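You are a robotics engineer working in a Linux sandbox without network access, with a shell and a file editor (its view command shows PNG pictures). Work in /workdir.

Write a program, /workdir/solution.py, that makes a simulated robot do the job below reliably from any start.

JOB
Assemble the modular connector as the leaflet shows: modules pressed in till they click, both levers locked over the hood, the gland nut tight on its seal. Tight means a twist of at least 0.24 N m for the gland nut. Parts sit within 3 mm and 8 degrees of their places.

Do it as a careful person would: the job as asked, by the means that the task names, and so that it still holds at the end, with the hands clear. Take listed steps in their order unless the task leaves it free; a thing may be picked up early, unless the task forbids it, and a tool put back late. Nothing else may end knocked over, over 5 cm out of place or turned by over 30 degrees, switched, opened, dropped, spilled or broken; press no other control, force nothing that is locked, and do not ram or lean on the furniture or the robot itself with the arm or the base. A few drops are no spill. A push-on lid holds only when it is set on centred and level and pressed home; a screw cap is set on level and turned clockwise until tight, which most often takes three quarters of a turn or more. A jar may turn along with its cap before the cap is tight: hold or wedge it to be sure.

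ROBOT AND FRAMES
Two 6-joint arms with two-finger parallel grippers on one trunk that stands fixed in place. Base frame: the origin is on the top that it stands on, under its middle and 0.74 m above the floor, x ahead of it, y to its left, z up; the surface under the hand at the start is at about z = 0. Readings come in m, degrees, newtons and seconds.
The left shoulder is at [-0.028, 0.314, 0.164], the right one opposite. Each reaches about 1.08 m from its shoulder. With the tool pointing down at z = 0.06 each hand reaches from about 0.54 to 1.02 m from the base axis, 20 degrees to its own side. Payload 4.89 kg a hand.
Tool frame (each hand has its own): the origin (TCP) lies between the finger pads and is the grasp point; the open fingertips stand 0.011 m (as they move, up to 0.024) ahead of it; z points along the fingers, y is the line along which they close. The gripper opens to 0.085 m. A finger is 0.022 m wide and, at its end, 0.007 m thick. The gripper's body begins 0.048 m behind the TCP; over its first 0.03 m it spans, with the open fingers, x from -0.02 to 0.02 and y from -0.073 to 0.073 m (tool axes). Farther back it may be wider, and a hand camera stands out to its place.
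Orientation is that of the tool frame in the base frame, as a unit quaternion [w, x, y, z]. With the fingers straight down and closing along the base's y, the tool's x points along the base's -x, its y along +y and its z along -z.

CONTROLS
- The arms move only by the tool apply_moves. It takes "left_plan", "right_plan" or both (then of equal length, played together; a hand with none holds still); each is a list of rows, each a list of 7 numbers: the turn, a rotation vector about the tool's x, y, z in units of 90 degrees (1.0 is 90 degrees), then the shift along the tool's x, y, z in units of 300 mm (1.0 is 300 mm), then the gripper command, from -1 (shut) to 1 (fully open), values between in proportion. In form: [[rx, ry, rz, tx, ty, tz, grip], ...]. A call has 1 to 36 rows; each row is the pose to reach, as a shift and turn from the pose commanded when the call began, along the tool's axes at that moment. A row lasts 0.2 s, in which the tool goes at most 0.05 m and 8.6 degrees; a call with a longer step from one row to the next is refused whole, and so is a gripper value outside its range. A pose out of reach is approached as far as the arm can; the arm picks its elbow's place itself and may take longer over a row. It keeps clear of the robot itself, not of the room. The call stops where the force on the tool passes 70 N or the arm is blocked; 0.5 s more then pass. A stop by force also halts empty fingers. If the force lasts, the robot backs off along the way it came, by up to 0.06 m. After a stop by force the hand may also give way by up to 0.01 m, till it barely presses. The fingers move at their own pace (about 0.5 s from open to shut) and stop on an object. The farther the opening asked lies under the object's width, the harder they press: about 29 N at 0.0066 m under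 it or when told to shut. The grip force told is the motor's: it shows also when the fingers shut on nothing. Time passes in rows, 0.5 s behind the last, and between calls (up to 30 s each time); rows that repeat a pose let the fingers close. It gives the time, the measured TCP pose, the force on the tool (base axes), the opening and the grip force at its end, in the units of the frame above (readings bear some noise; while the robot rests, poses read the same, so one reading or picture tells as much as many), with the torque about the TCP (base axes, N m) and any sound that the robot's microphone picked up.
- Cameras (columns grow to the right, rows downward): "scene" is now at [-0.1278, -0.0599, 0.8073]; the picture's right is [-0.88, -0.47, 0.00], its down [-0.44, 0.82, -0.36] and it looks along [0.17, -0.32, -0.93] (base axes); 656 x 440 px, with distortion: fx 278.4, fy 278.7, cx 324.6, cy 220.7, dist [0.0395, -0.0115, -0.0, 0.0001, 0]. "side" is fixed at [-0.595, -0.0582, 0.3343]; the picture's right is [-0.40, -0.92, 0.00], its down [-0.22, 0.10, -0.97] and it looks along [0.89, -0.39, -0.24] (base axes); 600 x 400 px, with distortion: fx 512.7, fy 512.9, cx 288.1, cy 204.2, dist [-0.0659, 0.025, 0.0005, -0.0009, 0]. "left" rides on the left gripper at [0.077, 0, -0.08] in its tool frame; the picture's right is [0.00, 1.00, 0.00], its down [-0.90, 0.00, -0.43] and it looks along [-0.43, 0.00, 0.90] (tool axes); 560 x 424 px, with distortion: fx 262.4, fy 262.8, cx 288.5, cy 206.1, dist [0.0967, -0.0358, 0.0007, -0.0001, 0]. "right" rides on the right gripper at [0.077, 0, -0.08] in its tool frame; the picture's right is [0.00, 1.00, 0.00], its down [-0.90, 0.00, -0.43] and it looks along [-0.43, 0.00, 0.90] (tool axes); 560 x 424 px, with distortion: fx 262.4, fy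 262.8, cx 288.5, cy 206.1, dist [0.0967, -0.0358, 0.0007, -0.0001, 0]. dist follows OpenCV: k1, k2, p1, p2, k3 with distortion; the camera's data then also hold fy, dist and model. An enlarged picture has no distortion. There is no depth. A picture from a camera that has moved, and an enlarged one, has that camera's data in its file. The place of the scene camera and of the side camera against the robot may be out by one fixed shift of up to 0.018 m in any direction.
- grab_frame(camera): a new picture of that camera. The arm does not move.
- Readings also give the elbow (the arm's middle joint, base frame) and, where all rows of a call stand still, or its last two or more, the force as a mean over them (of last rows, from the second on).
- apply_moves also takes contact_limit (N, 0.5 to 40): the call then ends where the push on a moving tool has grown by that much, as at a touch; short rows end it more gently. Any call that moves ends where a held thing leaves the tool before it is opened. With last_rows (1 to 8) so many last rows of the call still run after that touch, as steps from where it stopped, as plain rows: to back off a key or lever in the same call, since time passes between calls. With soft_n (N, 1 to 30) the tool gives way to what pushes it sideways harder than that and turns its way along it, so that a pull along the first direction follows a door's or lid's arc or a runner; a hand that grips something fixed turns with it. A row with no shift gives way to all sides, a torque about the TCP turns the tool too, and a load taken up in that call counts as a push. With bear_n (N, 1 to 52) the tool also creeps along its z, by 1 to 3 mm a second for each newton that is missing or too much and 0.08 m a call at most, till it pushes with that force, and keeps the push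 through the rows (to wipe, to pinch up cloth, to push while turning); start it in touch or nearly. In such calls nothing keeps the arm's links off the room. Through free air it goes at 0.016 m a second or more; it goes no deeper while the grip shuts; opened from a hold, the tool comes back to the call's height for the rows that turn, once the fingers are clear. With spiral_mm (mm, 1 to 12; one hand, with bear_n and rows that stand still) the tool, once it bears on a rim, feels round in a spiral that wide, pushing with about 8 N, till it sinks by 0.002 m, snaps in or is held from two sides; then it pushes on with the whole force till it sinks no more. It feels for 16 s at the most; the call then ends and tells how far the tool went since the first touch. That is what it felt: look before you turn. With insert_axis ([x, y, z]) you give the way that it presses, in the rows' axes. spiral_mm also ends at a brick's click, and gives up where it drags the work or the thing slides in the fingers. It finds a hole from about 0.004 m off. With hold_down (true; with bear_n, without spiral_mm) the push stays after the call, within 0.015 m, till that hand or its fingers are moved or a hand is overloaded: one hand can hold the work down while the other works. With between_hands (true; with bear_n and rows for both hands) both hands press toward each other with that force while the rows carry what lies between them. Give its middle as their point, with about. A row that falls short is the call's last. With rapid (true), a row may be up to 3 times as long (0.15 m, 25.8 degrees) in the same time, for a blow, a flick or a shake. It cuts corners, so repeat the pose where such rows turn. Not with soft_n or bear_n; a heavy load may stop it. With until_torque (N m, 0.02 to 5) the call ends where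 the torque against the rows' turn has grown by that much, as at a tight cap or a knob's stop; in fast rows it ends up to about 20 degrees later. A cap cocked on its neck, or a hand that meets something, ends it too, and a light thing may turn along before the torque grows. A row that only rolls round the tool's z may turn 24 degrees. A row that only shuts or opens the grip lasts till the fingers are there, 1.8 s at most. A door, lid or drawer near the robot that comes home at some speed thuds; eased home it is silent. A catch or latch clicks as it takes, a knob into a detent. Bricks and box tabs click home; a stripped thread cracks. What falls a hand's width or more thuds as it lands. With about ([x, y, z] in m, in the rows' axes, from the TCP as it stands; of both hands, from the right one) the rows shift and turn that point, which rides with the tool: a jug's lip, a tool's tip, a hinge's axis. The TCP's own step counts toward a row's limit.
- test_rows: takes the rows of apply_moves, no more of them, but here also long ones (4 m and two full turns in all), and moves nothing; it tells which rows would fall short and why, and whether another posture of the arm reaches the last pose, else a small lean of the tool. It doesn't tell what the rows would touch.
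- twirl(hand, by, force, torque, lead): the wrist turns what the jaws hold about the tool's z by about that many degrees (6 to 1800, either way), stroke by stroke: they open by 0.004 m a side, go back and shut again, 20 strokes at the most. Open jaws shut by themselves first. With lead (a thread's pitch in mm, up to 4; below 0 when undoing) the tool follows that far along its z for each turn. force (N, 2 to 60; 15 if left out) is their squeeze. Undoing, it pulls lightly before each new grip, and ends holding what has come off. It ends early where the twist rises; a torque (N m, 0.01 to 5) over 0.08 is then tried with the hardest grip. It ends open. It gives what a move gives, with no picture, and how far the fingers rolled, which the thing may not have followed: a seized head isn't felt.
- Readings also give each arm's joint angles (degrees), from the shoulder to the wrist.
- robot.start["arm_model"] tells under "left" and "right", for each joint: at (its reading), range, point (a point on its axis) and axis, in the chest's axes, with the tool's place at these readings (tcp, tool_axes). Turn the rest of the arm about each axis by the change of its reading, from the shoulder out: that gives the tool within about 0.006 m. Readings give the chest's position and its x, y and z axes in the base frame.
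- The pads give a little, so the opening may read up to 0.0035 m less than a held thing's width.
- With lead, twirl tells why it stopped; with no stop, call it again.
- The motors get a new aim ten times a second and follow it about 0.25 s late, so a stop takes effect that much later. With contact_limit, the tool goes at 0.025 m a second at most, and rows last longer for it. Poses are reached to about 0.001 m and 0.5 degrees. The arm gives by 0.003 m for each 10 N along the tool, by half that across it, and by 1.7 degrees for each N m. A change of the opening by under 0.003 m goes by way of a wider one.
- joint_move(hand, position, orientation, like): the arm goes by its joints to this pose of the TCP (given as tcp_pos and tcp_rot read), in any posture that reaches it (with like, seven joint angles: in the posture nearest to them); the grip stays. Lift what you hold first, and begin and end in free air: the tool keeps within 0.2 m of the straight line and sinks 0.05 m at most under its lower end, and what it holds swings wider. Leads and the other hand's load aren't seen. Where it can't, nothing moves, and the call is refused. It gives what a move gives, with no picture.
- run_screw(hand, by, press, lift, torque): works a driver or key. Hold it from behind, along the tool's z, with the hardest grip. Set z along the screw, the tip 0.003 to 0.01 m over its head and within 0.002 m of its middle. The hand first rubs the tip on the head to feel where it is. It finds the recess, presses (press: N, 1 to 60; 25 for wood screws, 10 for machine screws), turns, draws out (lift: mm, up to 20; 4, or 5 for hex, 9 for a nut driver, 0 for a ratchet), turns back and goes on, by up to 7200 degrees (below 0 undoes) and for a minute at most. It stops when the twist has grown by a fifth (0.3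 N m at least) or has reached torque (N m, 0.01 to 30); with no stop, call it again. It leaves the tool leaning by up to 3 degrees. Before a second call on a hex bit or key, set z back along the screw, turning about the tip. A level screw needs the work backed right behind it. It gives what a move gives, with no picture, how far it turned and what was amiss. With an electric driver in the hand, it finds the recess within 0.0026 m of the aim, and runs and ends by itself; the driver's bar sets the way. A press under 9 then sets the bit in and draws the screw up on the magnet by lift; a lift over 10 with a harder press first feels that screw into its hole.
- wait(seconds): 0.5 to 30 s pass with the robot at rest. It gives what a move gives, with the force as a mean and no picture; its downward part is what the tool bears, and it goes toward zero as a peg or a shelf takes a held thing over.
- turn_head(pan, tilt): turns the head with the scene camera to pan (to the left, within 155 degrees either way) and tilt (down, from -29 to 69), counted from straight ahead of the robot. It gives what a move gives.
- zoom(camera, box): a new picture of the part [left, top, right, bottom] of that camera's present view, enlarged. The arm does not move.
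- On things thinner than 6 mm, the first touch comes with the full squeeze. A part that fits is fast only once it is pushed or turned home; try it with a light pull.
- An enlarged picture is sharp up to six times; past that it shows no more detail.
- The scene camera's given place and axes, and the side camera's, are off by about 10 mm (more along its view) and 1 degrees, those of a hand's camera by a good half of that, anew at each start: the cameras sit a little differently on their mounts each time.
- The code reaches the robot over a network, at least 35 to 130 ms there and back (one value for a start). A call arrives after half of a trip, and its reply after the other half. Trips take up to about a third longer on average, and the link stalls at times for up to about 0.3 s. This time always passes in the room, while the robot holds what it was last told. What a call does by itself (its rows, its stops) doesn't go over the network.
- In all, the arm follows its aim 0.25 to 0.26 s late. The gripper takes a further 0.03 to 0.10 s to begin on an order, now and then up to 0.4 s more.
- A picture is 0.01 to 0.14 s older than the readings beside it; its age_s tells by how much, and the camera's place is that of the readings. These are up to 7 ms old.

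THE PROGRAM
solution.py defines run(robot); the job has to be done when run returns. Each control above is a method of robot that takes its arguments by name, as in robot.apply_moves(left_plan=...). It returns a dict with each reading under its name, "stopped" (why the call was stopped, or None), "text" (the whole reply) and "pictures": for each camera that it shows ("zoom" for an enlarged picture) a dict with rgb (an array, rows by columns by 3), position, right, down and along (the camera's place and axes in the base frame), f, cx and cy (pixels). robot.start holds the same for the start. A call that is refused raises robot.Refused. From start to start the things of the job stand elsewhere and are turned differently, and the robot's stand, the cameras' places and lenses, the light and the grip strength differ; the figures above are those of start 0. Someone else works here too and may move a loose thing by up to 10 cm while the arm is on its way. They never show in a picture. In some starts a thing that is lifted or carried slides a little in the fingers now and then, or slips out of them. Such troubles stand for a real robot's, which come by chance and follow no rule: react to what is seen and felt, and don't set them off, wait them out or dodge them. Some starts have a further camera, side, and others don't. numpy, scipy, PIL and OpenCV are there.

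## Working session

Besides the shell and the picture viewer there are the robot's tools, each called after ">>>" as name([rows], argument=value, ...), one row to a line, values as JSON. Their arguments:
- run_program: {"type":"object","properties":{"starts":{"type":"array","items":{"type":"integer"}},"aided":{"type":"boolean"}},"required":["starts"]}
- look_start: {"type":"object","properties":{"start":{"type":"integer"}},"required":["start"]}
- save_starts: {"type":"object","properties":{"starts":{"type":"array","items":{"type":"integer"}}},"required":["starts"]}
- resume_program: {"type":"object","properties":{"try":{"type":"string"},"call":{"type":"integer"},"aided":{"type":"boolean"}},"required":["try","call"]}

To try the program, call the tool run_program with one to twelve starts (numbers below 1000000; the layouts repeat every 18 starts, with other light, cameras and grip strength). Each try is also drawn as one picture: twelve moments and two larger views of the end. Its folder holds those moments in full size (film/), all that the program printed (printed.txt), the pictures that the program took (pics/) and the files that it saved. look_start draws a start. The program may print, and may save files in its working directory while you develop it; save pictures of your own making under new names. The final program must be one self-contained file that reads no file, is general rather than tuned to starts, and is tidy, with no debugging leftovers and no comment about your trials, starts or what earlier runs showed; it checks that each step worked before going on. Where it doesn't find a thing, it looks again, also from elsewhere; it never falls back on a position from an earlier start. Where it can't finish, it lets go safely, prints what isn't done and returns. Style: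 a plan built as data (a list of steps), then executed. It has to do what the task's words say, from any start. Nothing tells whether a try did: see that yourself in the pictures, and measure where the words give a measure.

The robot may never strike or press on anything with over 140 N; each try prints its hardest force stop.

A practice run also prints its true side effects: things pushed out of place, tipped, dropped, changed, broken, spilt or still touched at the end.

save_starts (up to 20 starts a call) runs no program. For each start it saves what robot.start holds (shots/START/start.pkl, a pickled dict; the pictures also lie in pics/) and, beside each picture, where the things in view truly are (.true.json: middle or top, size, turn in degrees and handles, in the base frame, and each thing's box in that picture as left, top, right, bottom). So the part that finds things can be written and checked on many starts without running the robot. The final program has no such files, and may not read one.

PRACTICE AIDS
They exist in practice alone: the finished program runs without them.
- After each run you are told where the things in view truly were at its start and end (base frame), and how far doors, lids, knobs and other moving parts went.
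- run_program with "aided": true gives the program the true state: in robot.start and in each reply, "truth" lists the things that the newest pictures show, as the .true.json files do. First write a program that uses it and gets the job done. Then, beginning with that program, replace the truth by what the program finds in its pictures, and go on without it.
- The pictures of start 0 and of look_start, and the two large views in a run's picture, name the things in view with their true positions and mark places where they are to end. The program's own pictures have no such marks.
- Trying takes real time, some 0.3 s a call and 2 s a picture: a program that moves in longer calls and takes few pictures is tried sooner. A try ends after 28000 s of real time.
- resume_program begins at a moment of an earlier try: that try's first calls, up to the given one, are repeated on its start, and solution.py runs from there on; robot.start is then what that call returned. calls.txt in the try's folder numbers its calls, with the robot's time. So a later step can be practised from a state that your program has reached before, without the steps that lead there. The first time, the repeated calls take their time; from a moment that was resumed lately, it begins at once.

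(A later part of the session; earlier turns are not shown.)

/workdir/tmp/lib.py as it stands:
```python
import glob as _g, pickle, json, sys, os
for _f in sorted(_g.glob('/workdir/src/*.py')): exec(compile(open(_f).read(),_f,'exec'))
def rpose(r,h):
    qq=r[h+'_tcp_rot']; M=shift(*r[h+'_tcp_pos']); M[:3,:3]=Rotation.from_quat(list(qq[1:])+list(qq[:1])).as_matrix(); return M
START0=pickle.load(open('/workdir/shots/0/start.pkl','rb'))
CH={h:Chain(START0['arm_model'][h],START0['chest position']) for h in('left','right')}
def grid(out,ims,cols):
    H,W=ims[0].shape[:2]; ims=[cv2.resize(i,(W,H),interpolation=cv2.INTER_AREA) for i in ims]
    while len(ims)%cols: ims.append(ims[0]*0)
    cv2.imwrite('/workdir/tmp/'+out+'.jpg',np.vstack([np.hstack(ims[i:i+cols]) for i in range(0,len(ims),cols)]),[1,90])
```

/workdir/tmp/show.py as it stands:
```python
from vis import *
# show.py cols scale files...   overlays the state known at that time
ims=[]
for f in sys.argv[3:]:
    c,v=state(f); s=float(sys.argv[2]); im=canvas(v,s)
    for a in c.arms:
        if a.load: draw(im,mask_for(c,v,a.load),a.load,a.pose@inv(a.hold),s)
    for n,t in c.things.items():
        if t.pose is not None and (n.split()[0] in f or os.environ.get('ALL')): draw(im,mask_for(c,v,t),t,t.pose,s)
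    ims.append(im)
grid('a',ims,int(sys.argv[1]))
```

```bash
cd /workdir; cat src/55_finding.py; cat dev/dev.py dev/full.py
```

```text
# ---------------------------------------------------------------- finding things

MEASURED, SIGHTED, GUESSED = 0.001, 0.004, 0.012     # degrees of doubt about a pose


def calibrate_scene_camera(cell, view):
    """Find how the head's camera really sits from the round feet of the mast and the arms."""
    bases = [shift(*arm.chain.base[:2]) for arm in cell.arms]
    feet = Thing("feet", Shape(
        solids=[solid(ring(48, 0, 78))] + [solid(ring(75.7, 0, 1, sides=36)).at(base) for base in bases],
        clutter=[MAST[1], POLE] + [solid(ring(66, 20, 200)).at(base) for base in bases]), "grey")
    guesses = [fit([view], feet, pose, NEAR_TABLE, 0.02) for pose in shift(*places_around(0 * X, 0.045, 0.02).T)]
    first_pose = max(guesses, key=lambda pose: edge_score(view, feet, pose))
    fit([view], feet, shift(), np.zeros(6), first_poses=[first_pose])
    view.camera.calibrated = edge_score(view, feet, shift()) > 0.6
    view.camera.error *= view.camera.calibrated


def calibrate_hand_camera(cell, arm):
    """Find how a hand's camera really sits, and with it the housing's pose, from several sides."""
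    housing, tried, views, first_poses = cell.housing, [], [], []
    for off_centre, slant in ((0, 25), (0.08, 25), (-0.08, 25), (0, 3), (0, 45), (0.05, 3), (-0.05, 45), (0, 25)):
        view = len(views) < 5 and look_at(cell, arm, housing.centre, 0.13, ignore=[housing], earlier=tried,
                                          slant=slant, off_centre=off_centre)
        if view:
            tried.append(mask_for(cell, view, housing))
            score, pose = likeliest([view], housing, poses_near(housing, 0.03), NEAR_TABLE, count=2)
            if score > 0.65:
                views.append(view)
                first_poses.append(pose)
    if len(views) >= 3:
        pose = fit(views, housing, housing.pose, ON_TABLE, 0.003, first_poses=first_poses)
        arm.camera.calibrated = min(edge_score(view, housing, pose) for view in views) > 0.5
    if not arm.camera.calibrated:
        arm.camera.error = np.zeros(6)
        raise Setback(f"the {arm.name} camera's views of the housing do not agree")
    cell.note(housing, pose, MEASURED)


def find_table(cell, view):
    """Widen the known table top by what the view shows of it."""
    places = places_around(0 * X, 1.15, 0.006)
    bare, in_sight = mask_for(cell, view, cell.housing).share(
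        carry(inv(view.pose), places[:, None] + ring(8, 0, sides=6)), "table")
    outline = np.vstack([places[bare * in_sight > 0.95], cell.table.corners * (X + Y)])
    outline = outline[ConvexHull(outline[:, :2]).vertices]
    cell.table = solid(outline - Z, outline + Z)


def table_places(cell, step, margin=0.0):
    places = places_around(0 * X, 1.15, step)
    return places[cell.table.distance(places) < -margin]


def perches(cell, thing, places):
    """Places on the table, together with those on top of whatever stands there."""
    layers, solids = [places], cell.solids([thing])
    for body in solids:
        roofs = body.planes[body.planes[:, 2] > 0.01]
        tops = places + (-(places @ roofs[:, :3].T + roofs[:, 3]) / roofs[:, 2]).min(1, keepdims=True) * Z
        layers.append(tops[(body.distance(tops) < 0.1 * MM) & (tops[:, 2] < 0.13)])
    places = np.vstack(layers)
    return places[clearance(solids, places[:, None] + 0.003 * Z) > -0.006]


def possible_poses(cell, view, thing, places, leaning=False):
    """Rough poses for a thing at these places. A part may also lie on other things, or be in its seat."""
    if not thing.shape.grips:
        return resting_poses(view, thing, places)
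    free = places[clearance(cell.feet, places[:, None] + 0.01 * Z) > 0.3 * thing.shape.radius - 0.002]
    poses = [resting_poses(view, thing, perches(cell, thing, free), lean) for lean in {False, leaning}]
    if cell.housing.pose is not None and (norm(places - cell.housing.pose[:3, 3]) < 0.02).any():
        poses += [shift(z=height) @ cell.housing.pose @ thing.seats for height in np.arange(0, thing.rim, 0.003)]
    return np.concatenate(poses)


def sight_things(cell, view):
    """Search a view for the things that are missing: clear finds first, then faint ones near their whereabouts."""
    for least in (0.72, 0.55):
        for thing in cell.missing:
            places = table_places(cell, thing.shape.step)
            if least < 0.72 and thing.whereabouts is not None:
                places = places[norm((places - thing.whereabouts)[:, :2]) < 0.3]
            score, pose = likeliest([view], thing, possible_poses(cell, mask_for(cell, view, thing), thing, places))
            if score > (least if thing.colour == "grey" and thing.shape.grips else 0.45):
                sure = score > 0.72 and view.camera.calibrated and gap(pose, thing.shape.laid(pose))[0] < 0.003
                cell.note(thing, pose, SIGHTED if sure else GUESSED)


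def look_elsewhere(cell, places, odds):
    """Send a hand's camera to where the missing things most likely are; the odds for that place go down."""
    known = [thing.centre for thing in cell.things.values() if thing.pose is not None]
    hints = [(thing.whereabouts, 0.1) for thing in cell.missing if thing.whereabouts is not None]
    hint, scatter = [*hints, (np.mean(known, 0), 0.2)][0]
    weights = (norm(places[:, None] - places) < 0.08) * np.exp(-norm((places - hint)[:, :2]) / scatter)
    for _ in range(12):
        middle = places[(weights @ odds * odds ** 0.1).argmax()]
        odds[norm(places - middle) < 0.06] *= 0.3
        for arm in sorted(cell.arms, key=lambda arm: abs(norm(arm.chain.base - middle) - 0.55)):
            if view := look_at(cell, arm, middle + 0.01 * Z, 0.15):
                return view
    return None


def look_closer(cell):
    """Settle what the first sight has left in doubt."""
    for arm in sorted(cell.arms, key=lambda arm: norm(arm.chain.base - cell.housing.centre)):
        if not arm.camera.calibrated:
            calibrate_hand_camera(cell, arm)
    for part in cell.things.values():
        if part.shape.grips and part.pose is not None and part.fitted is None and part.doubt == GUESSED:
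            inspect(cell, part)
            if part.pose is not None:
                part.fitted = seat_taken(cell, part)


def seat_taken(cell, part):
    """The seat into which the part has sunk, if it has."""
    poses = inv(cell.housing.pose) @ part.pose @ part.shape.twins
    offset = min(inv(part.seats[0]) @ poses, key=lambda offset: norm(rotvec(offset)))
    yaw = yaw_of(offset) if len(part.seats) > 1 else 0
    if norm(offset[:2, 3]) < 0.003 and offset[2, 3] < part.slack and gap(offset, turn(Z, yaw))[1] < 8:
        return part.seats[0] @ turn(Z, yaw)
    return None


def survey(cell, _=None):
    """Find everything afresh: with the head's camera, then with the hands' where that one cannot see."""
    for arm in cell.arms:
        if cell.things["leaflet"].pose is None and arm.pose[2, 3] < 0.33:
            arm.glide(shift(z=0.34 - arm.pose[2, 3]) @ arm.aim)
    for arm in sorted(cell.arms, key=lambda arm: arm.stance[0]):
        arm.park()
    view = scene_view(cell)
    if not cell.camera.calibrated:
        calibrate_scene_camera(cell, view)
    for thing in cell.things.values():
        thing.pose = None
    find_table(cell, view)
    places = table_places(cell, 0.02, margin=-0.1)
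    odds = np.where(cell.table.distance(places) < 0, 1, 0.2 * ~view.shows(carry(inv(view.pose), places)))
    odds *= clearance(cell.feet, places[:, None]) > 0.005
    for _ in range(14):
        find_table(cell, view)
        sight_things(cell, view)
        if cell.things["leaflet"].pose is None:
            break
        bare, in_sight = mask_for(cell, view, cell.housing).share(
            carry(inv(view.pose), places[:, None] + ring(20, 0, sides=12)), "table", anywhere=True)
        odds *= np.maximum((1 - bare * in_sight) ** 2 * (1 - 0.6 * in_sight), 0.01)
        odds *= clearance(cell.things["leaflet"].solids(), places[:, None]) > 0
        if cell.housing.pose is not None:
            look_closer(cell)
        if not cell.missing:
            return
        if not (view := look_elsewhere(cell, places, odds)):
            break
    raise Setback("not found: " + ", ".join(thing.name for thing in cell.missing))


def measure(cell, views, part):
    """The quality and pose of the best fit of a part near its known place: resting, or else leaning."""
    places = places_around(part.centre, 0.03, part.shape.step)
    score, pose = likeliest(views, part, possible_poses(cell, views[0], part, places))
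    if len(views) > 1:
        poses = np.concatenate([possible_poses(cell, views[-1], part, places, leaning=True), part.pose[None]])
        free_score, free_pose = likeliest(views, part, poses, ANYHOW)
        if free_score > score + 0.05:
            return free_score, free_pose
    return score, pose


def contacts_shown(views, part):
    """How well contacts show on a module's top and on its foot; NaN for an end that is not in sight."""
    scores = np.full(2, np.nan)
    for (k, pose), view in itertools.product(enumerate([part.pose, part.pose @ END_FOR_END]), views):
        top = inv(view.pose) @ pose @ shift(z=0.042)
        if unit(inv(top)[:3, 3])[2] > 0.4 and view.shows(carry(top, ring(6, 0))).mean() > 0.6:
            pose = fit([view], part.close_up, pose, ANYHOW / 100, 0.0015)
            scores[k] = np.fmax(scores[k], edge_score(view, part.close_up, pose, marks_only=True))
    return scores


def inspect(cell, part):
    """Measure a part's pose from close by; its pose becomes None if it is not there."""
    takers = [take.arm for take in direct_takes(cell, part, part.pose)[:1]]
    arms = sorted(cell.arms, key=lambda arm: (arm not in takers, arm is not cell.working_arm))
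    views, score, ends = [], 0, None
    for sign in (1, -1, 1, -1):
        lying = abs(part.pose[2, 2]) < 0.7
        side = sign * part.pose[:3, 2] * lying
        view = next(filter(None, (look_at(cell, arm, part.centre, part.shape.radius + 0.03, ignore=[part],
                                          earlier=views, slant=45 if lying else 25, side=side) for arm in arms)), None)
        if view is None:
            break
        views.append(mask_for(cell, view, part))
        score, pose = measure(cell, views, part)
        if score < 0.35:
            break
        part.pose = pose @ END_FOR_END if part.shape is MODULE and pose[:3, 2] @ part.pose[:3, 2] < -0.5 else pose
        ends = contacts_shown(views, part) if part.shape is MODULE else np.array([1, 0])
        stands = score > 0.8 and tilt_of(pose) < 1 and pose[2, 3] < 0.003
        if (score > 0.72 if len(views) > 1 else stands) and not np.isnan(ends).all():
            break
    if score < 0.55 or np.isnan(ends).all():
        part.pose = None
    else:
        cell.note(part, part.pose @ END_FOR_END if np.nan_to_num(ends, nan=0.45).argmax() else part.pose, MEASURED)


def glance(cell, arm, middle):
    """A last look before the hand goes down. What is no longer in its place goes missing."""
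    view = hand_view(cell, arm, middle, 0.12)
    for thing in cell.things.values():
        if thing.pose is not None and thing.fitted is None:
            bare, in_sight = core_share(mask_for(cell, view, thing), thing, thing.pose, "table")
            if bare > 0.5 and in_sight > 0.4:
                if not (arm.load and thing.shape.grips):
                    raise Setback(f"the {thing.name} is no longer in its place")
                thing.pose = None
    return view


def confirm(cell, view, thing):
    """Bring the pose of the thing under the hand up to date."""
    pose = fit([mask_for(cell, view, thing)], thing.close_up, thing.pose, ON_TABLE / 10, 0.004)
    before, after = edge_score(view, thing, thing.pose), edge_score(view, thing, pose)
    if max(before, after) < 0.45:
        raise Setback(f"the {thing.name} is not where it should be")
    if after > before - 0.05:
        cell.note(thing, pose, MEASURED)


def check_load(cell, arm):
    """Measure how the held part has slid or swung between the fingers; False if it cannot be made out."""
    part, expected = arm.load.close_up, arm.pose @ inv(arm.hold)
    view = hand_view(cell, arm, carry(expected, part.shape.centre[None])[0], part.shape.radius + 0.015)
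    pads = arm.pose @ shift(z=fingertip(arm.width) - 0.006)

    def slipped(lean, x, drop):
        return shift(z=-drop) @ pads @ shift(x) @ turn(Y, lean) @ inv(pads) @ expected

    drops = np.arange(0, 0.6 * part.shape.radius + 0.002, 0.004)
    slides = itertools.product((0, -4, 4, -15, 15), (0, -0.004, 0.004), drops)
    swings = np.array([*itertools.product(np.r_[-72:-19:4, 20:73:4], np.arange(-8, 9, 2) * MM, np.r_[-0.004, drops])])
    swings = swings[np.argsort(-rough_scores(outline_score, [view], part, slipped(*swings.T), 0.003))[:10]]
    fits = []
    for lean, x, drop in [*slides, *swings]:
        pose = fit([view], part, slipped(lean, x, drop), IN_FINGERS * [1, 1, 1, 1, bool(lean), 1], 0.002, pads)
        oddness = min(5 * gap(pose, expected)[0], 0.06) + 0.08 * bool(lean) + 0.05 * (abs(lean) > 15)
        fits.append((edge_score(view, part, pose) - oddness, pose))
        if fits[-1][0] > 0.85:
            break
    score, pose = max(fits, key=lambda found: found[0])
    if score > 0.45:
        arm.hold = inv(pose) @ arm.pose
    return score > 0.45


import sys, pickle, time, traceback
sys.stdout = open('log.txt', 'w', buffering=1)
np.set_printoptions(suppress=True, precision=3, linewidth=170)
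NAMES = {'connector housing':'housing','connector hood':'hood','gland seal':'seal','gland nut':'nut','grey power module':'grey module','orange signal module':'orange module','green data module':'green module','blue air module':'blue module','leaflet':'leaflet','module board':'board'}
class Spy:
    def __init__(s, r):
        s.r, s.start, s.Refused, s.truth, s.n, s.t0, s.last = r, r.start, r.Refused, {}, 0, time.time(), dict(r.start); s.note(r.start)
    def note(s, rep):
        for t in rep.get('truth') or []: s.truth[NAMES.get(t['name'], t['name'])] = t
    def __getattr__(s, k):
        def f(**a):
            if time.time() - s.t0 > 2700: raise RuntimeError('dev cap on time')
            rep = getattr(s.r, k)(**a); s.n += 1; s.note(rep); s.last.update(rep)
            o = {k: v for k, v in a.items() if 'plan' not in k}
            if k == 'test_rows' and 'short' in rep['text']: print('   #', s.n, 'TEST', rep['text'][:200])
            if k == 'apply_moves' and (o or rep['stopped'] or rep.get('heard')):
                h = 'left' if 'left_plan' in a else 'right'
                print('   #', s.n, h[0], o, rep[h+'_tcp_pos'], 'F', rep[h+'_contact_force'], 'M', rep[h+'_moment'], 'w', rep[h+'_grip_width'], rep[h+'_finger_force'], (rep['stopped'] or '')[:45], rep.get('heard') or '')
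            return rep
        return f
def true_pose(t):
    if t['tilt'] > 45: return shift(*t['centre']) @ turn(Z, t['yaw']) @ turn(Y, 90) @ shift(z=-0.021)
    return shift(*t['centre'][:2], t['foot_top_z'][0]) @ turn(Z, t['yaw'])
def dump(cell, v, tag):
    n = '%03d_%s' % (cell.robot.n, tag.replace(' module', '')); v.tag = n
    cv2.imwrite(n + '.png', np.rint(v.rgb[:, :, ::-1]).astype(np.uint8))
    pickle.dump(dict(cam=v.camera.name, nominal=v.nominal_pose, f=v.f, cx=v.centre[0]+.5, cy=v.centre[1]+.5, truth=dict(cell.robot.truth), error=v.camera.error, hue=v.camera.table_hue,
        things={n: (t.pose, t.doubt, t.fitted) for n, t in cell.things.items()}, loads=[(a.load and a.load.name, a.hold) for a in cell.arms],
        read={k: x for k, x in cell.readings.items() if k not in ('pictures', 'text', 'truth')}), open(n + '.pkl', 'wb'))

def f1(a): return '[' + ' '.join('%.1f' % x for x in np.ravel(a)) + ']'
def terr(cell, t, pose=None):
    k = cell.robot.truth.get(t.name); pose = t.pose if pose is None else pose
    if pose is None: return 'NONE true %s' % (k and (k['centre'], k['tilt']),)
    c = carry(pose, t.shape.centre[None])[0]
    if k is None: return 'at %s tilt %.0f yaw %.0f' % (f1(c * 1e3), tilt_of(pose), yaw_of(pose))
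    return 'err %s z %.0f tilt %.1f/%s yaw %.1f/%.0f' % (f1((c - k['centre']) * 1e3), c[2] * 1e3, tilt_of(pose), k['tilt'], yaw_of(pose), k['yaw'])
_hv, _sv, _in, _cf, _cl, _su, _pk, _sd, _run, _pp, _cs = hand_view, scene_view, inspect, confirm, check_load, survey, pick, set_down, run, put_in_place, check_seated
def hand_view(cell, *a):
    v = _hv(cell, *a); f = sys._getframe(1)
    if f.f_code.co_name in ('look_at', 'glance'): f = f.f_back
    if f.f_code.co_name == '<genexpr>': f = f.f_back
    t = f.f_locals.get('part') or f.f_locals.get('thing') or f.f_locals.get('housing')
    dump(cell, v, f.f_code.co_name[:7].strip('_') + '_' + (t.name if t else '')); return v
def scene_view(cell):
    v = _sv(cell); dump(cell, v, 'scene')
    if cell.housing.pose is not None:
        for t in cell.missing:
            if k := cell.robot.truth.get(t.name): print('  LOST', t.name, 'in housing frame', f1(carry(inv(cell.housing.pose), np.array([k['centre']])) * 1e3), 'tilt', k['tilt'])
    return v
def inspect(cell, part):
    SCORES.clear(); _in(cell, part); print('  inspect', cell.robot.n, part.name, SCORES, terr(cell, part))
SCORES, _me = [], measure
def measure(*a):
    r = _me(*a); SCORES.append(round(float(r[0]), 2)); return r
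def confirm(cell, view, t):
    old = t.pose; _cf(cell, view, t); print('  confirm', cell.robot.n, t.name, f1((t.pose - old)[:2, 3] * 1e3), '%.2f' % edge_score(view, t, t.pose), terr(cell, t))
def check_load(cell, arm):
    old = arm.hold; r = _cl(cell, arm); d = inv(arm.hold) @ old
    print('  load', cell.robot.n, arm.load.name, r, f1((inv(arm.hold) - inv(old))[:3, 3] * 1e3), 'lean %.1f' % rotvec(d)[1], terr(cell, arm.load, arm.pose @ inv(arm.hold))); return r
def pick(cell, part, take):
    print('  pick', cell.robot.n, part.name, take.arm.name, 'tilt', round(180 - tilt_of(take.tool(part.pose))), 'room', round(take.room, 3), 'w', take.grip.width, 'open', round(take.opening, 3)); _pk(cell, part, take)
_le = look_elsewhere
def look_elsewhere(cell, *unseen):
    cell.looks = getattr(cell, 'looks', 0) + 1
    if cell.looks > 30: raise RuntimeError('dev cap on looks: ' + str([t.name for t in cell.missing]))
    return _le(cell, *unseen)
def tracer(frame, event, arg):
    if event == 'return' and (names := WATCH.get(frame.f_code.co_name)):
        try: print('  =', frame.f_code.co_name, f1(eval(names, globals(), dict(frame.f_locals))))
        except Exception: pass
WATCH = {'push_home': 'proud*1e3', 'lock_lever': 'left*1e3, arm.stance[3:5].max()', 'fit_nut': 'back, forth, turned, twist*100', 'check_seated': 'gap(pose, part.pose)[0]*1e3, edge_score(view, part, pose)*100', 'put_in_place': '(arm.pose - tool)[:3, 3]*1e3'}
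def run(robot):
    spy = Spy(robot); M = sys.monitoring; M.use_tool_id(3, 'w')
    M.register_callback(3, M.events.PY_RETURN, lambda code, off, val: tracer(sys._getframe(1), 'return', val))
    for f in (push_home, lock_lever, fit_nut, _cs, _pp): M.set_local_events(3, f.__code__, M.events.PY_RETURN)
    try: _run(spy)
    except Exception: traceback.print_exc(file=sys.stdout)
    print('real', round(time.time() - spy.t0), 'cpu', round(time.process_time()))
    sys.__stdout__.write([l for l in open('log.txt') if l.startswith(('done', 'real'))][-2:][0])
    sys.__stdout__.write(''.join(l for l in open('log.txt') if l.startswith(('setback', 'real', 'Trace', 'Runtime'))).replace('setback: the ', '').replace(' out of the fingers', '').replace(' module', '').replace('\n', '; ')[:400])
_hu = Arm.held_up
def held_up(s, reason):
    L = sys._getframe(1).f_locals
    print('  HELD', s.cell.robot.n, reason[:20], 'w', s.width, 'stance', f1(s.stance * [1, 100, 100, 1, 1, 1]), s.reading('joint angles'))
    if 'last' in L:
        print('     want', f1(s.chain.stance(L['last']) * [1, 100, 100, 1, 1, 1]), 'from', f1(s.chain.stance(L['poses'][0]) * [1, 100, 100, 1, 1, 1]), L['count'], s.cell.readings['text'][:300].replace('\n', ' '))
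        pickle.dump((L['poses'], L['count'], s.name, {k: x for k, x in s.cell.readings.items() if k != 'pictures'}), open('held%d.pkl' % s.cell.robot.n, 'wb'))
    return _hu(s, reason)
Arm.held_up = held_up
```

```bash
cd /workdir; cat src/40_vision.py
```

```text
# ---------------------------------------------------------------- pictures, and fitting shapes to them

HAND_MOUNT = shift(0.077, 0, -0.08) @ turn(Y, -25.466) @ turn(Z, 90)
ON_TABLE = np.array([30, 30, 0, 0, 0, 30])      # how far a fit may move a pose, as in nudge
NEAR_TABLE = np.array([30, 30, 20, 1, 1, 30])
IN_FINGERS = np.array([2, 1, 1, 0, 2, 0.1])
ANYHOW = np.array([30, 30, 30, 30, 30, 30])


def ramp(values, low, high):
    return np.clip((values - low) / (high - low), 0, 1)


def pixels_of(image, places, layers=...):
    """The image's nearest pixel at each place."""
    columns = np.rint(places[..., 0]).clip(0, image.shape[1] - 1).astype(int)
    return image[np.rint(places[..., 1]).clip(0, image.shape[0] - 1).astype(int), columns, layers]


class Camera:
    def __init__(self, name, picture):
        self.name, self.f = name, picture["f"]
        self.centre, self.size = np.array([picture["cx"], picture["cy"]]), np.array(picture["rgb"].shape[1::-1])
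        self.error, self.calibrated = np.zeros(6), False     # the nudge by which it sits off its nominal pose
        self.spread = np.repeat([12, 1] if name == "scene" else [6, 1], 3)
        self.table_hue = np.array([-0.29, 0.22], np.float32)

    def box(self, point, zoom):
        """The part of the picture to enlarge so as to see a point, given in the camera's frame."""
        half = self.size / 2 / zoom
        middle = np.clip(self.centre + self.f * point[:2] / point[2], half, self.size - half)
        return np.r_[middle - half, middle + half].round(1).tolist()


class View:
    """A picture without distortion, and where it was taken from."""

    def __init__(self, camera, picture, nominal_pose, robot_outlines):
        self.camera, self.nominal_pose, self.robot_outlines = camera, nominal_pose, robot_outlines
        self.rgb, self.f, self.centre = picture["rgb"], picture["f"], np.array([picture["cx"], picture["cy"]]) - 0.5
        smooth = cv2.GaussianBlur(self.rgb.astype(np.float32), (0, 0), 0.9)
        self.light = smooth.max(2)
        self.slope = self.strongest_slope(16 * np.sqrt(smooth))
        self.tints = self.colour_maps(np.log(smooth + 8))
        self.cover = np.full(self.light.shape, 9, np.float32)     # the depth of what is known to be in the way
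        self.taken = np.zeros(self.light.shape, np.uint8)         # where other things account for a colour

    @staticmethod
    def strongest_slope(image):
        slopes = np.stack([cv2.Scharr(image, -1, 1, 0), cv2.Scharr(image, -1, 0, 1)], -1) / 32
        return np.take_along_axis(slopes, (slopes ** 2).sum(-1).argmax(2)[..., None, None], 2)[:, :, 0]

    @cached_property
    def edge_distances(self):
        """For each of eight directions, how far each pixel is from an edge that faces that way."""
        dx, dy = np.moveaxis(self.slope * 100, -1, 0).astype(np.int16)
        edges, directions = cv2.Canny(dx, dy, 110, 180, L2gradient=True) > 0, np.arctan2(dy, dx) * 8 / np.pi
        return np.dstack([cv2.distanceTransform(np.uint8(~edges | (abs((directions - k + 4) % 8 - 4) > 0.9)),
                                                cv2.DIST_L2, 3) for k in range(8)])

    def colour_maps(self, logs):
        """How well each pixel has each colour; the table's blue serves as the white balance."""
        hues = logs[..., [0, 2]] - logs[..., [1]]
        for spread in (0.18, 0.1, 0.06):
            table = hues[::4, ::4][norm(hues[::4, ::4] - self.camera.table_hue) < spread]
            if len(table) > self.light.size / 100:
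                self.camera.table_hue = np.median(table, 0).clip([-0.42, 0.12], [-0.17, 0.36]).astype(np.float32)
        red, blue = np.moveaxis(hues - self.camera.table_hue, -1, 0)
        warmth, purple = red - blue, red + blue
        span = float(self.camera.table_hue[1] - self.camera.table_hue[0])
        tints = {"blue": ramp(blue, 0.06, 0.14),
                 "green": ramp(purple, -0.3, -0.6) * ramp(red, 0.15, 0.0),
                 "red": ramp(purple, 0.3, 0.6) * ramp(red, 0.4, 0.6),
                 "orange": ramp(blue, -0.42, -0.58) * ramp(red, 0.5, 0.62),
                 "yellow": ramp(blue, -0.55, -0.8) * ramp(red, 0.68, 0.56) * ramp(red, 0.1, 0.2),
                 "table": ramp(np.hypot(red, blue), 0.16, 0.1)}
        vivid = np.maximum(ramp(abs(purple), 0.25, 0.4), ramp(warmth - span, 0.4, 0.6))
        return dict(tints, grey=ramp(warmth / span, 0.2, 0.5) * (1 - vivid))

    @property
    def pose(self):
        return self.nominal_pose @ nudge(self.camera.error)

    def project(self, points):
        """Pixel places of points in the camera's frame."""
        return points[..., :2] / np.maximum(points[..., 2:], 0.01) * self.f + self.centre

    def shows(self, points):
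        places = self.project(points)
        inside = (places[..., 0] > 2) & (places[..., 0] < self.light.shape[1] - 3)
        inside &= (places[..., 1] > 2) & (places[..., 1] < self.light.shape[0] - 3)
        return inside & (pixels_of(self.cover, places) > points[..., 2])

    def paint(self, mask, outlines, margin, value=None):
        """Fill in the silhouettes of convex sets of points, with a value or else with their depth."""
        to_camera = inv(self.pose)
        for points in sorted((carry(to_camera, points) for points in outlines), key=lambda p: -p[:, 2].mean()):
            ahead, behind = points[points[:, 2] > 0.03], points[points[:, 2] <= 0.03, None]
            cuts = behind + (ahead - behind) * (0.03 - behind[..., 2:]) / (ahead - behind)[..., 2:]
            if len(ahead):
                depth = float(ahead[:, 2].mean())
                hull = cv2.convexHull(self.project(np.vstack([ahead, *cuts])).round().astype(np.int32))
                cv2.fillConvexPoly(mask, hull, value or depth)
                cv2.polylines(mask, [hull], True, value or depth, int(2 * margin * self.f / depth) + 1)

    def share(self, points, colour, counted=True, anywhere=False):
        """The share of the points in sight that have the colour, and the share that is in sight."""
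        places = self.project(points)
        seen = self.shows(points) & counted & ((pixels_of(self.taken, places) == 0) | anywhere)
        tint = pixels_of(self.tints[colour], places)
        total = np.broadcast_to(counted, seen.shape).sum(-1)
        return (tint * seen).sum(-1) / seen.sum(-1).clip(1), seen.sum(-1) / total.clip(1)


def core_share(view, thing, poses, colour):
    """How much of the thing shows that colour at each pose, and how much of it is in sight."""
    counted = thing.shape.mirrors is None or poses[..., 2, :3] @ thing.shape.mirrors.T > 0.6
    return view.share(carry(inv(view.pose) @ poses, thing.shape.core), colour, counted, bool(thing.shape.grips))


def colour_score(view, thing, poses, margin):
    """How well a patch of the thing's colour fills its silhouette, and no more, at each pose."""
    shape, seen_as = thing.shape, inv(view.pose) @ poses
    score, in_sight = core_share(view, thing, poses, thing.colour)
    if len(shape.label):
        score *= 0.7 + 0.3 * view.share(carry(seen_as, shape.label), "yellow")[0]
    score *= ramp(in_sight, 0.2, 0.6)
    hopeful, spill = score > 0.55, np.ones(len(poses))
    points, outward, on_outline, _ = shape.hull_edges.seen_from(inv(seen_as[hopeful])[:, None, :3, 3])
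    around, in_sight = view.share(carry(seen_as[hopeful], points + margin * outward), thing.colour, on_outline)
    spill[hopeful] = 1 - (1 - around) * ramp(in_sight, 0, 0.6)
    return score - 0.6 * spill


def outline_score(view, thing, poses, tolerance):
    """How near the thing's edges come to edges in the picture that run the same way, at each pose."""
    edges, seen_as = thing.shape.rough_edges, inv(view.pose) @ poses
    points, _, on_outline, on_crease = edges.seen_from(inv(seen_as)[:, None, :3, 3])
    points, ahead = carry(seen_as, points), carry(seen_as, points + MM * edges.along)
    places = view.project(points)
    directions = np.rint(np.arctan2(*np.moveaxis((view.project(ahead) - places) * [1, -1], -1, 0)) * 8 / np.pi)
    distances = pixels_of(view.edge_distances, places, directions.astype(int) % 8) * points[..., 2] / view.f
    facing = on_outline | on_crease
    seen = view.shows(points) & facing
    return (ramp(distances, tolerance, 0) * seen).sum(-1) / np.maximum(seen.sum(-1), 0.6 * facing.sum(-1))


def rough_scores(score, views, thing, poses, tolerance):
    return np.concatenate([np.mean([score(view, thing, batch, tolerance) for view in views], 0)
                           for batch in np.array_split(poses, len(poses) // 300 + 1)])


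@dataclass
class Match:
    """Points on a shape's edges, and the edges in a picture that go with them."""
    view: View
    points: np.ndarray
    places: np.ndarray
    normals: np.ndarray
    weights: np.ndarray
    misses: np.ndarray
    marked: np.ndarray


def match_edges(view, thing, pose, reach):
    """For each edge point in sight, the best edge in the picture within reach across it."""
    shape, seen_as = thing.shape, inv(view.pose) @ pose
    eye = inv(seen_as)[:3, 3]
    points, outward, on_outline, on_crease = shape.edges.seen_from(eye)
    kept = np.flatnonzero((on_outline | on_crease) & view.shows(carry(seen_as, points)))
    for body in shape.solids + shape.clutter:
        kept = kept[~body.hides(points[kept], eye)]
    if len(kept) < 12:
        return None
    points = points[kept]
    places, ahead, outside = view.project(carry(seen_as, points + MM * np.stack(
        [0 * points, shape.edges.along[kept], outward[kept]])))
    normals = unit(ahead - places)[:, ::-1] * [1, -1]
    normals *= np.where((normals * (outside - places)).sum(1) < 0, -1, 1)[:, None]
    reach = max(reach * view.f / norm(eye - shape.centre), 2)
    steps = np.linspace(-reach, reach, 2 * int(reach * 1.5) + 3)
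    lines = places[:, None] + normals[:, None] * steps[:, None]
    slopes = cv2.remap(view.slope, lines.astype(np.float32), None, cv2.INTER_CUBIC)
    across = abs((slopes * normals[:, None]).sum(-1))
    merit = ramp(across, 0.8, 2) * across / (across + 3) * ramp(across / (norm(slopes) + 1e-6), 0.8, 0.93)
    merit *= view.shows(np.dstack([(lines - view.centre) / view.f, np.ones(merit.shape)])
                        * carry(seen_as, points)[:, None, 2:])
    merit[:, 1:-1] *= (across[:, 1:-1] >= across[:, 2:]) & (across[:, 1:-1] > across[:, :-2])
    inner, outer = (pixels_of(view.tints[thing.colour], lines + side * normals[:, None]) for side in (-2.5, 2.5))
    liking = merit * (1 + 1.5 * on_outline[kept, None] * (inner - outer).clip(0)) * np.exp(-(steps / reach) ** 2)
    rows, best = np.arange(len(kept)), liking[:, 1:-1].argmax(1) + 1
    before, peak, after = (across[rows, best + k] for k in (-1, 0, 1))
    between = (0.5 * (after - before) / np.maximum(2 * peak - before - after, 1e-6)).clip(-0.5, 0.5)
    misses = steps[best] + between * (steps[1] - steps[0])
    return Match(view, points, places + normals * misses[:, None], normals, merit[rows, best], misses,
                 shape.edges.marked[kept])


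def fit(views, thing, pose, freedom, reach=0.004, axes=None, first_poses=None):
    """Move a pose until the thing's edges lie on those in the pictures.

    With a first pose for each view, the camera's mounting error is fitted along with it.
    """
    camera = views[0].camera
    frame = shift(*carry(pose, thing.shape.centre[None])[0]) if axes is None else axes
    spread = np.r_[freedom, camera.spread * bool(first_poses)]
    state, local = np.r_[np.zeros(6), camera.error], inv(frame) @ pose
    for k, reach in enumerate(np.geomspace(reach, MM, 5 + int(reach / 0.005))):
        poses = first_poses if first_poses and k == 0 else [pose] * len(views)
        matches = [m for v, p in zip(views, poses) if (m := match_edges(v, thing, p, reach))]
        for _ in range(4 if first_poses else 2) if matches else ():
            probes = state + 0.01 * np.eye(13, 12, -1)
            misses = np.hstack([
                ((m.view.project(carry(inv(m.view.nominal_pose @ nudge(probes[:, 6:])) @ frame @ nudge(probes[:, :6])
                                       @ local, m.points)) - m.places) * m.normals).sum(-1) for m in matches])
            weights = np.concatenate([m.weights for m in matches])
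            scale = max(0.5, 1.5 * np.median(np.r_[abs(misses[0])[weights > 0], 0]))
            weights = weights / (scale ** 2 + misses[0] ** 2)
            jacobian = (misses[1:] - misses[0]) / 0.01 * spread[:, None]
            pull = jacobian * weights @ misses[0] + state / np.where(spread > 0, spread, np.inf)
            state = state - spread * np.linalg.solve(jacobian * weights @ jacobian.T + np.eye(12), pull)
        pose, camera.error = frame @ nudge(state[:6]) @ local, state[6:]
    return pose


def edge_score(view, thing, pose, marks_only=False):
    """The share of the thing's edges in sight that the picture bears out."""
    match = match_edges(view, thing, pose, 0.001)
    if match is None:
        return 0.0
    tolerance = max(1.2, 0.0006 * view.f / gap(view.pose, pose)[0])
    borne_out = (ramp(match.weights, 0, 0.25) * (abs(match.misses) < tolerance))[match.marked | (not marks_only)]
    return borne_out.sum() / max(len(borne_out), 8)


def quality(views, thing, pose):
    """How well the views bear out a pose. In front of things of the same colour only edges tell much."""
    scores = []
    for view in views:
        core = carry(inv(view.pose) @ pose, thing.shape.core)
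        mingled = pixels_of(view.taken, view.project(core)).mean()
        colour = colour_score(view, thing, pose[None], 0.003)[0].clip(0, 1 - 0.7 * mingled)
        scores.append(0.6 * edge_score(view, thing, pose) * ramp(view.shows(core).mean(), -0.5, 0.7) + 0.4 * colour)
    return np.mean(scores)


def places_around(middle, distance, step):
    """A grid of points on the table's level."""
    offsets = np.arange(-(distance // step), distance // step + 1) * step
    grid = np.stack(np.meshgrid(offsets, offsets, 0), -1).reshape(-1, 3)
    return middle * (X + Y) + grid[norm(grid) <= distance]


def poses_near(thing, distance):
    """The thing's pose, shifted about on the table."""
    return shift(*places_around(0 * X, distance, thing.shape.step).T) @ thing.pose


def resting_poses(view, thing, places, leaning=False):
    """The ways in which a thing can rest, or else lean, at those of the places where the view shows its colour."""
    shape, poses, dice = thing.shape, [], np.random.default_rng(0)
    rests = turn(Rotation.random(60, random_state=0).as_rotvec(degrees=True)) if leaning else shape.rests
    for rest in rests:
        rest = shape.laid(rest @ shift(*-shape.centre))
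        middle = carry(rest, shape.core).mean(0) * (1 if shape.mirrors is None else 2)
        probes = places[:, None] + middle + shape.radius * ring(300, 0, sides=5)
        spots = places[view.share(carry(inv(view.pose), probes), thing.colour, anywhere=places[:, 2:] > 0)[0] > 0.35]
        span = 360 / (tilt_of(shape.twins) < 1).sum() if abs(rest[2, 2]) > 0.99 else 360
        yaws = np.linspace(0, span, int(np.ceil(np.radians(span) * shape.radius / shape.step / 1.5)), endpoint=False)
        spot, yaw = np.divmod(dice.permutation(len(spots) * len(yaws))[:400 if leaning else 40000], len(yaws))
        poses.append(shift(*spots[spot].T) @ (turn(Z, yaws) @ rest)[yaw])
    poses = np.concatenate(poses)
    facing_the_robot = (poses[:, :2, 1] * poses[:, :2, 3]).sum(1) > 0
    return poses[facing_the_robot] if shape is LEAFLET else poses


def shaken_into_place(views, thing, poses, freedom):
    """Let each of these rough poses climb to a better one by random steps. Returns them, the best first."""
    dice, centre = np.random.default_rng(0), shift(*thing.shape.centre)
    for size in (1, 0.8, 0.6, 0.4):
        steps = dice.normal(0, size * np.minimum(freedom, [2, 2, 2, 8, 8, 8]), (10, len(poses), 6))
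        middles = shift(*(poses @ centre)[:, :3, 3].T)
        trials = np.concatenate([poses, *(middles @ nudge(steps) @ inv(middles) @ poses)])
        scores = (rough_scores(outline_score, views, thing, trials, 0.0035 * size ** 0.5)
                  + 0.5 * rough_scores(colour_score, views, thing, trials, 0.003)).reshape(-1, len(poses))
        poses = trials[scores.argmax(0) * len(poses) + np.arange(len(poses))][np.argsort(-scores.max(0))]
        poses = poses[:len(poses) * 2 // 3 + 1]
    return poses


def likeliest(views, thing, poses, freedom=ON_TABLE, count=8):
    """Fit the most promising of many rough poses. Returns the best fit's quality and pose."""
    shape, fits, reach = thing.shape, [(0.0, None)], 1.3 * thing.shape.step
    scores = rough_scores(colour_score, views, thing, poses, shape.step)
    hopeful = np.argsort(-scores)[:(scores > max(0.15, scores.max(initial=0) - 0.55)).sum()]
    poses = poses[hopeful]
    if shape.grips and len(poses):
        scores = 0.5 * scores[hopeful] + rough_scores(outline_score, views, thing, poses, 0.004)
        poses, reach = shaken_into_place(views, thing, poses[np.argsort(-scores)[:200]], freedom), 0.002
    while len(poses) and len(fits) <= count:
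        pose = fit(views, thing, poses[0], freedom, reach)
        fits.append((quality(views, thing, pose), pose))
        alike = np.min([abs(poses - poses[0] @ twin)[:, :3, :3].max((1, 2)) for twin in shape.twins], 0) < 0.35
        poses = poses[~alike | (norm((poses - poses[0])[:, :3, 3]) > 2 * reach)]
    return max(fits, key=lambda found: found[0])
```

```bash
cd /workdir; cat tmp/vis.py; cat tmp/sg.py; ls -la --time-style=full-iso runs/025_start103 | head -50; cat tmp/lg.sh
```

```text
import lib,time
from lib import *
import glob
np.set_printoptions(suppress=True,precision=2,linewidth=170)
class R0:
    def __init__(s): s.start=START0
def tpose(t):
    if t['tilt'] > 45: return shift(*t['centre']) @ turn(Z, t['yaw']) @ turn(Y, 90) @ shift(z=-0.021)
    return shift(*t['centre'][:2], t['foot_top_z'][0]) @ turn(Z, t['yaw'])
def newcell(): return Cell(R0())
def load(cell,f,state=False):
    d=pickle.load(open(f[:-4]+'.pkl','rb')); cell.readings.update(d['read'])
    cam={'scene':cell.camera,'left':cell.arms[0].camera,'right':cell.arms[1].camera}[d['cam']]
    if state:
        cam.error=d['error']; cam.table_hue=d['hue']
        for n,x in d['things'].items(): t=cell.things[n]; t.pose,t.doubt,t.fitted=x
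        for a,(n,h) in zip(cell.arms,d['loads']): a.load,a.hold=(cell.things[n] if n else None),h
    N=d['nominal']
    if d['cam']!='scene':
        a=cell.arms[d['cam']=='right']; mode=os.environ.get('MODE','read')
        if mode=='read': N=a.pose@HAND_MOUNT
        if mode=='mix':
            T=N@inv(HAND_MOUNT); T[:3,3]=a.pose[:3,3]; N=T@HAND_MOUNT
    v=View(cam,dict(rgb=cv2.imread(f[:-4]+'.png')[:,:,::-1],f=d['f'],cx=d['cx'],cy=d['cy']),N,robot_outlines(cell))
    v.truth=d['truth']; v.tag=f.split('/')[-2][4:]+'/'+os.path.basename(f)[:-4]; v.d=d
    return v
def canvas(v,s=1):
    im=cv2.resize(np.ascontiguousarray(v.rgb[:,:,::-1]).astype(np.uint8),None,fx=s,fy=s,interpolation=cv2.INTER_CUBIC)
    cv2.putText(im,v.tag,(4,16),0,0.55,(0,255,255),1); return im
def draw(im,v,thing,pose,s=1,col=None,reach=0.001):
    m=match_edges(v,thing,pose,reach)
    if m is None: return im
    for p,w,e in zip(v.project(carry(inv(v.pose)@pose,m.points)),m.weights,m.misses):
        cv2.circle(im,tuple((((p+.5)*s-.5)*16).astype(int)),16,col or ((0,255,0) if w>0.1 and abs(e)<1.2 else (0,0,255)),-1,cv2.LINE_AA,4)
    return im
def err(thing,pose,t):
    P=tpose(t); c=carry(pose,thing.shape.centre[None])[0]
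    return np.r_[(c[:2]-t['centre'][:2])*1e3, min(gap(P@tw,pose)[1] for tw in thing.shape.twins)]
def files(run,pat=''): return sorted(glob.glob(f'/workdir/runs/{run}/[0-9]*{pat}*.png'))
def calibrated(r):
    c=newcell(); h=c.housing
    vs=[load(c,f) for f in files(r,'housing')]; h.pose=tpose(vs[0].truth['housing'])
    for arm in c.arms:
        W=[mask_for(c,v,h) for v in vs if v.camera is arm.camera]
        firsts=[likeliest([v],h,poses_near(h,0.03),np.array([30,30,30,2,2,30]),2)[1] for v in W]
        h.pose=fit(W,h,h.pose,np.array([30,30,0,0,0,0.01]),0.003,first_poses=firsts)
    c.hv=vs
    return c
def recal(r):
    f=f'/workdir/tmp/cal_{r}.pkl'
    if not os.path.exists(f):
        c=newcell(); h=c.housing; vs=[load(c,x) for x in files(r,'calibra')]; P=tpose(vs[0].truth['housing']); out={}
        for arm in c.arms:
            h.pose=P; W=[mask_for(c,v,h) for v in vs if v.camera is arm.camera]
            firsts=[likeliest([v],h,poses_near(h,0.03),NEAR_TABLE,2)[1] for v in W]
            out['P']=fit(W,h,P,np.array([30,30,0,0,0,0.02]),0.003,first_poses=firsts); out[arm.name]=arm.camera.error
        pickle.dump(out,open(f,'wb'))
    return pickle.load(open(f,'rb'))
def state(f):
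    c=newcell(); v=load(c,f,True); r=f.split('/')[-2]
    if r.startswith('016') and v.camera.name!='scene': v.camera.error=recal(r)[v.camera.name]
    v.camera.calibrated=True
    return c,v
from vis import *
# replay sight_things on saved views
for f in sys.argv[1:]:
    c,v=state(f); i=int(f.split('start')[1].split('/')[0])%18; c.table=solid(pickle.load(open('tables.pkl','rb'))[{14:2,16:4}.get(i,i)])
    if 'scene' in f:
        for t in c.things.values(): t.pose=None
    find_table(c,v); M=c.missing; t0=time.time(); sight_things(c,v); out=[]
    for t in M:
        k=v.truth.get(t.name); e=norm(t.centre-k['centre'])*1e3 if k and t.pose is not None else None
        if t.shape.grips and (e is None or e>6 or len(M)<3): out.append((t.name[:5],e and round(e),t.doubt,k and k['tilt'],k and bool(v.shows(carry(inv(v.pose),np.array([k['centre']])))[0])))
    print(v.tag,out,'%.0fs'%(time.time()-t0))
    im=canvas(v,0.75 if 'scene' not in f else 0.5)
    for t in M:
        if t.pose is not None: draw(im,mask_for(c,v,t),t,t.pose,0.75 if 'scene' not in f else 0.5); t.name in('hood','nut') and print(t.name,t.centre,tilt_of(t.pose),quality([v],t,t.pose))
    IMS=globals().get('IMS',[])+[im]
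grid('a',IMS,3)
total 6784
drwxr-xr-x  4 agent agent    4096 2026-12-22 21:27:58.863060277 +0000 .
drwxr-xr-x 79 agent agent    4096 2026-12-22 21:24:39.071051850 +0000 ..
-rw-r--r--  1 agent agent    3695 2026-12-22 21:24:16.909185706 +0000 010_scene.pkl
-rw-r--r--  1 agent agent 1081161 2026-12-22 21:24:16.903050915 +0000 010_scene.png
-rw-r--r--  1 agent agent    5125 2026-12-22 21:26:21.768123462 +0000 013_calibra_housing.pkl
-rw-r--r--  1 agent agent  320456 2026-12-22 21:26:21.763056182 +0000 013_calibra_housing.png
-rw-r--r--  1 agent agent    5125 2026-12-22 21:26:25.788477137 +0000 016_calibra_housing.pkl
-rw-r--r--  1 agent agent  314183 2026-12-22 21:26:25.783056351 +0000 016_calibra_housing.png
-rw-r--r--  1 agent agent    5125 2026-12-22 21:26:28.730513012 +0000 018_calibra_housing.pkl
-rw-r--r--  1 agent agent  330022 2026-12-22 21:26:28.723056475 +0000 018_calibra_housing.png
-rw-r--r--  1 agent agent    5125 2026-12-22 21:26:31.014531815 +0000 020_calibra_housing.pkl
-rw-r--r--  1 agent agent  307707 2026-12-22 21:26:30.999056571 +0000 020_calibra_housing.png
-rw-r--r--  1 agent agent    5125 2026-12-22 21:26:34.795963120 +0000 023_calibra_housing.pkl
-rw-r--r--  1 agent agent  302425 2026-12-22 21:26:34.791056731 +0000 023_calibra_housing.png
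-rw-r--r--  1 agent agent    5125 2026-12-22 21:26:37.214089779 +0000 025_calibra_housing.pkl
-rw-r--r--  1 agent agent  320015 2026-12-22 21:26:37.207056833 +0000 025_calibra_housing.png
-rw-r--r--  1 agent agent    5126 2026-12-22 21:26:47.780685757 +0000 031_calibra_housing.pkl
-rw-r--r--  1 agent agent  288745 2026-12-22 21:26:47.775057279 +0000 031_calibra_housing.png
-rw-r--r--  1 agent agent    5126 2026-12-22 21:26:49.917670256 +0000 033_calibra_housing.pkl
-rw-r--r--  1 agent agent  293967 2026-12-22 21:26:49.911057369 +0000 033_calibra_housing.png
-rw-r--r--  1 agent agent    5126 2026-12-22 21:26:53.883576232 +0000 036_calibra_housing.pkl
-rw-r--r--  1 agent agent  317051 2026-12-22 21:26:53.879057536 +0000 036_calibra_housing.png
-rw-r--r--  1 agent agent    5126 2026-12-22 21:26:56.619684599 +0000 038_calibra_housing.pkl
-rw-r--r--  1 agent agent  297172 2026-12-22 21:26:56.615057652 +0000 038_calibra_housing.png
-rw-r--r--  1 agent agent    5126 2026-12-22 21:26:59.971678267 +0000 040_calibra_housing.pkl
-rw-r--r--  1 agent agent  302590 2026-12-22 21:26:59.970540986 +0000 040_calibra_housing.png
-rw-r--r--  1 agent agent    5126 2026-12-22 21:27:01.782445772 +0000 042_inspect_seal.pkl
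-rw-r--r--  1 agent agent  250366 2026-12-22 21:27:01.775057870 +0000 042_inspect_seal.png
-rw-r--r--  1 agent agent    5125 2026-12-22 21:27:11.179058266 +0000 046_look_el_.pkl
-rw-r--r--  1 agent agent  246433 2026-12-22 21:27:11.171058266 +0000 046_look_el_.png
-rw-r--r--  1 agent agent    5126 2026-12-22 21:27:27.360392527 +0000 050_look_el_.pkl
-rw-r--r--  1 agent agent  282186 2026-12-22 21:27:27.355058948 +0000 050_look_el_.png
-rw-r--r--  1 agent agent     983 1970-01-01 00:00:00.000000000 +0000 calls.txt
drwxr-xr-x  2 agent agent    4096 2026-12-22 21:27:58.347060256 +0000 film
-rw-r--r--  1 agent agent 1415474 1970-01-01 00:00:00.000000000 +0000 film.png
-rw-r--r--  1 agent agent      59 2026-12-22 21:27:02.143057885 +0000 log.txt
drwxr-xr-x  2 agent agent    4096 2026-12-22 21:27:27.242065952 +0000 pics
-rw-r--r--  1 agent agent       0 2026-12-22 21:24:04.674959385 +0000 printed.txt
-rw-r--r--  1 agent agent  101531 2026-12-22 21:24:04.343048768 +0000 solution.py
sed -e "s/np.float64//g; s/array//g; s/[()']//g; s/contact_limit/cl/; s/stopped in row//; s/ module//; s/, /,/g; s/  */ /g" runs/$1/log.txt | cut -c1-${2:-150}
```

```bash
cd /workdir; R=/workdir/runs/025_start103; ALL=1 python3 tmp/show.py 2 1 $R/010_scene.png $R/046_look_el_.png $R/050_look_el_.png
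```

```text
(no output)
```

View /workdir/tmp/a.jpg

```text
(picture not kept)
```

```bash
cd /workdir/tmp; export OMP_NUM_THREADS=1; /usr/bin/time -v python3 sg.py /workdir/runs/025_start103/050_look_el_.png 2>&1 | egrep -v "^\s+(Average|Major|Minor|Vol|Invol|Swaps|File|Socket|Signals|Page)"; free -m; cat /sys/fs/cgroup/memory.max /sys/fs/cgroup/memory.events /sys/fs/cgroup/memory.peak 2>/dev/null; cat lib.py | head -30
```

```text
bash: line 197: /usr/bin/time: No such file or directory
               total        used        free      shared  buff/cache   available
Mem:            3984         373        3205          13         639        3610
Swap:              0           0           0
import glob as _g, pickle, json, sys, os
for _f in sorted(_g.glob('/workdir/src/*.py')): exec(compile(open(_f).read(),_f,'exec'))
def rpose(r,h):
    qq=r[h+'_tcp_rot']; M=shift(*r[h+'_tcp_pos']); M[:3,:3]=Rotation.from_quat(list(qq[1:])+list(qq[:1])).as_matrix(); return M
START0=pickle.load(open('/workdir/shots/0/start.pkl','rb'))
CH={h:Chain(START0['arm_model'][h],START0['chest position']) for h in('left','right')}
def grid(out,ims,cols):
    H,W=ims[0].shape[:2]; ims=[cv2.resize(i,(W,H),interpolation=cv2.INTER_AREA) for i in ims]
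    while len(ims)%cols: ims.append(ims[0]*0)
    cv2.imwrite('/workdir/tmp/'+out+'.jpg',np.vstack([np.hstack(ims[i:i+cols]) for i in range(0,len(ims),cols)]),[1,90])
```

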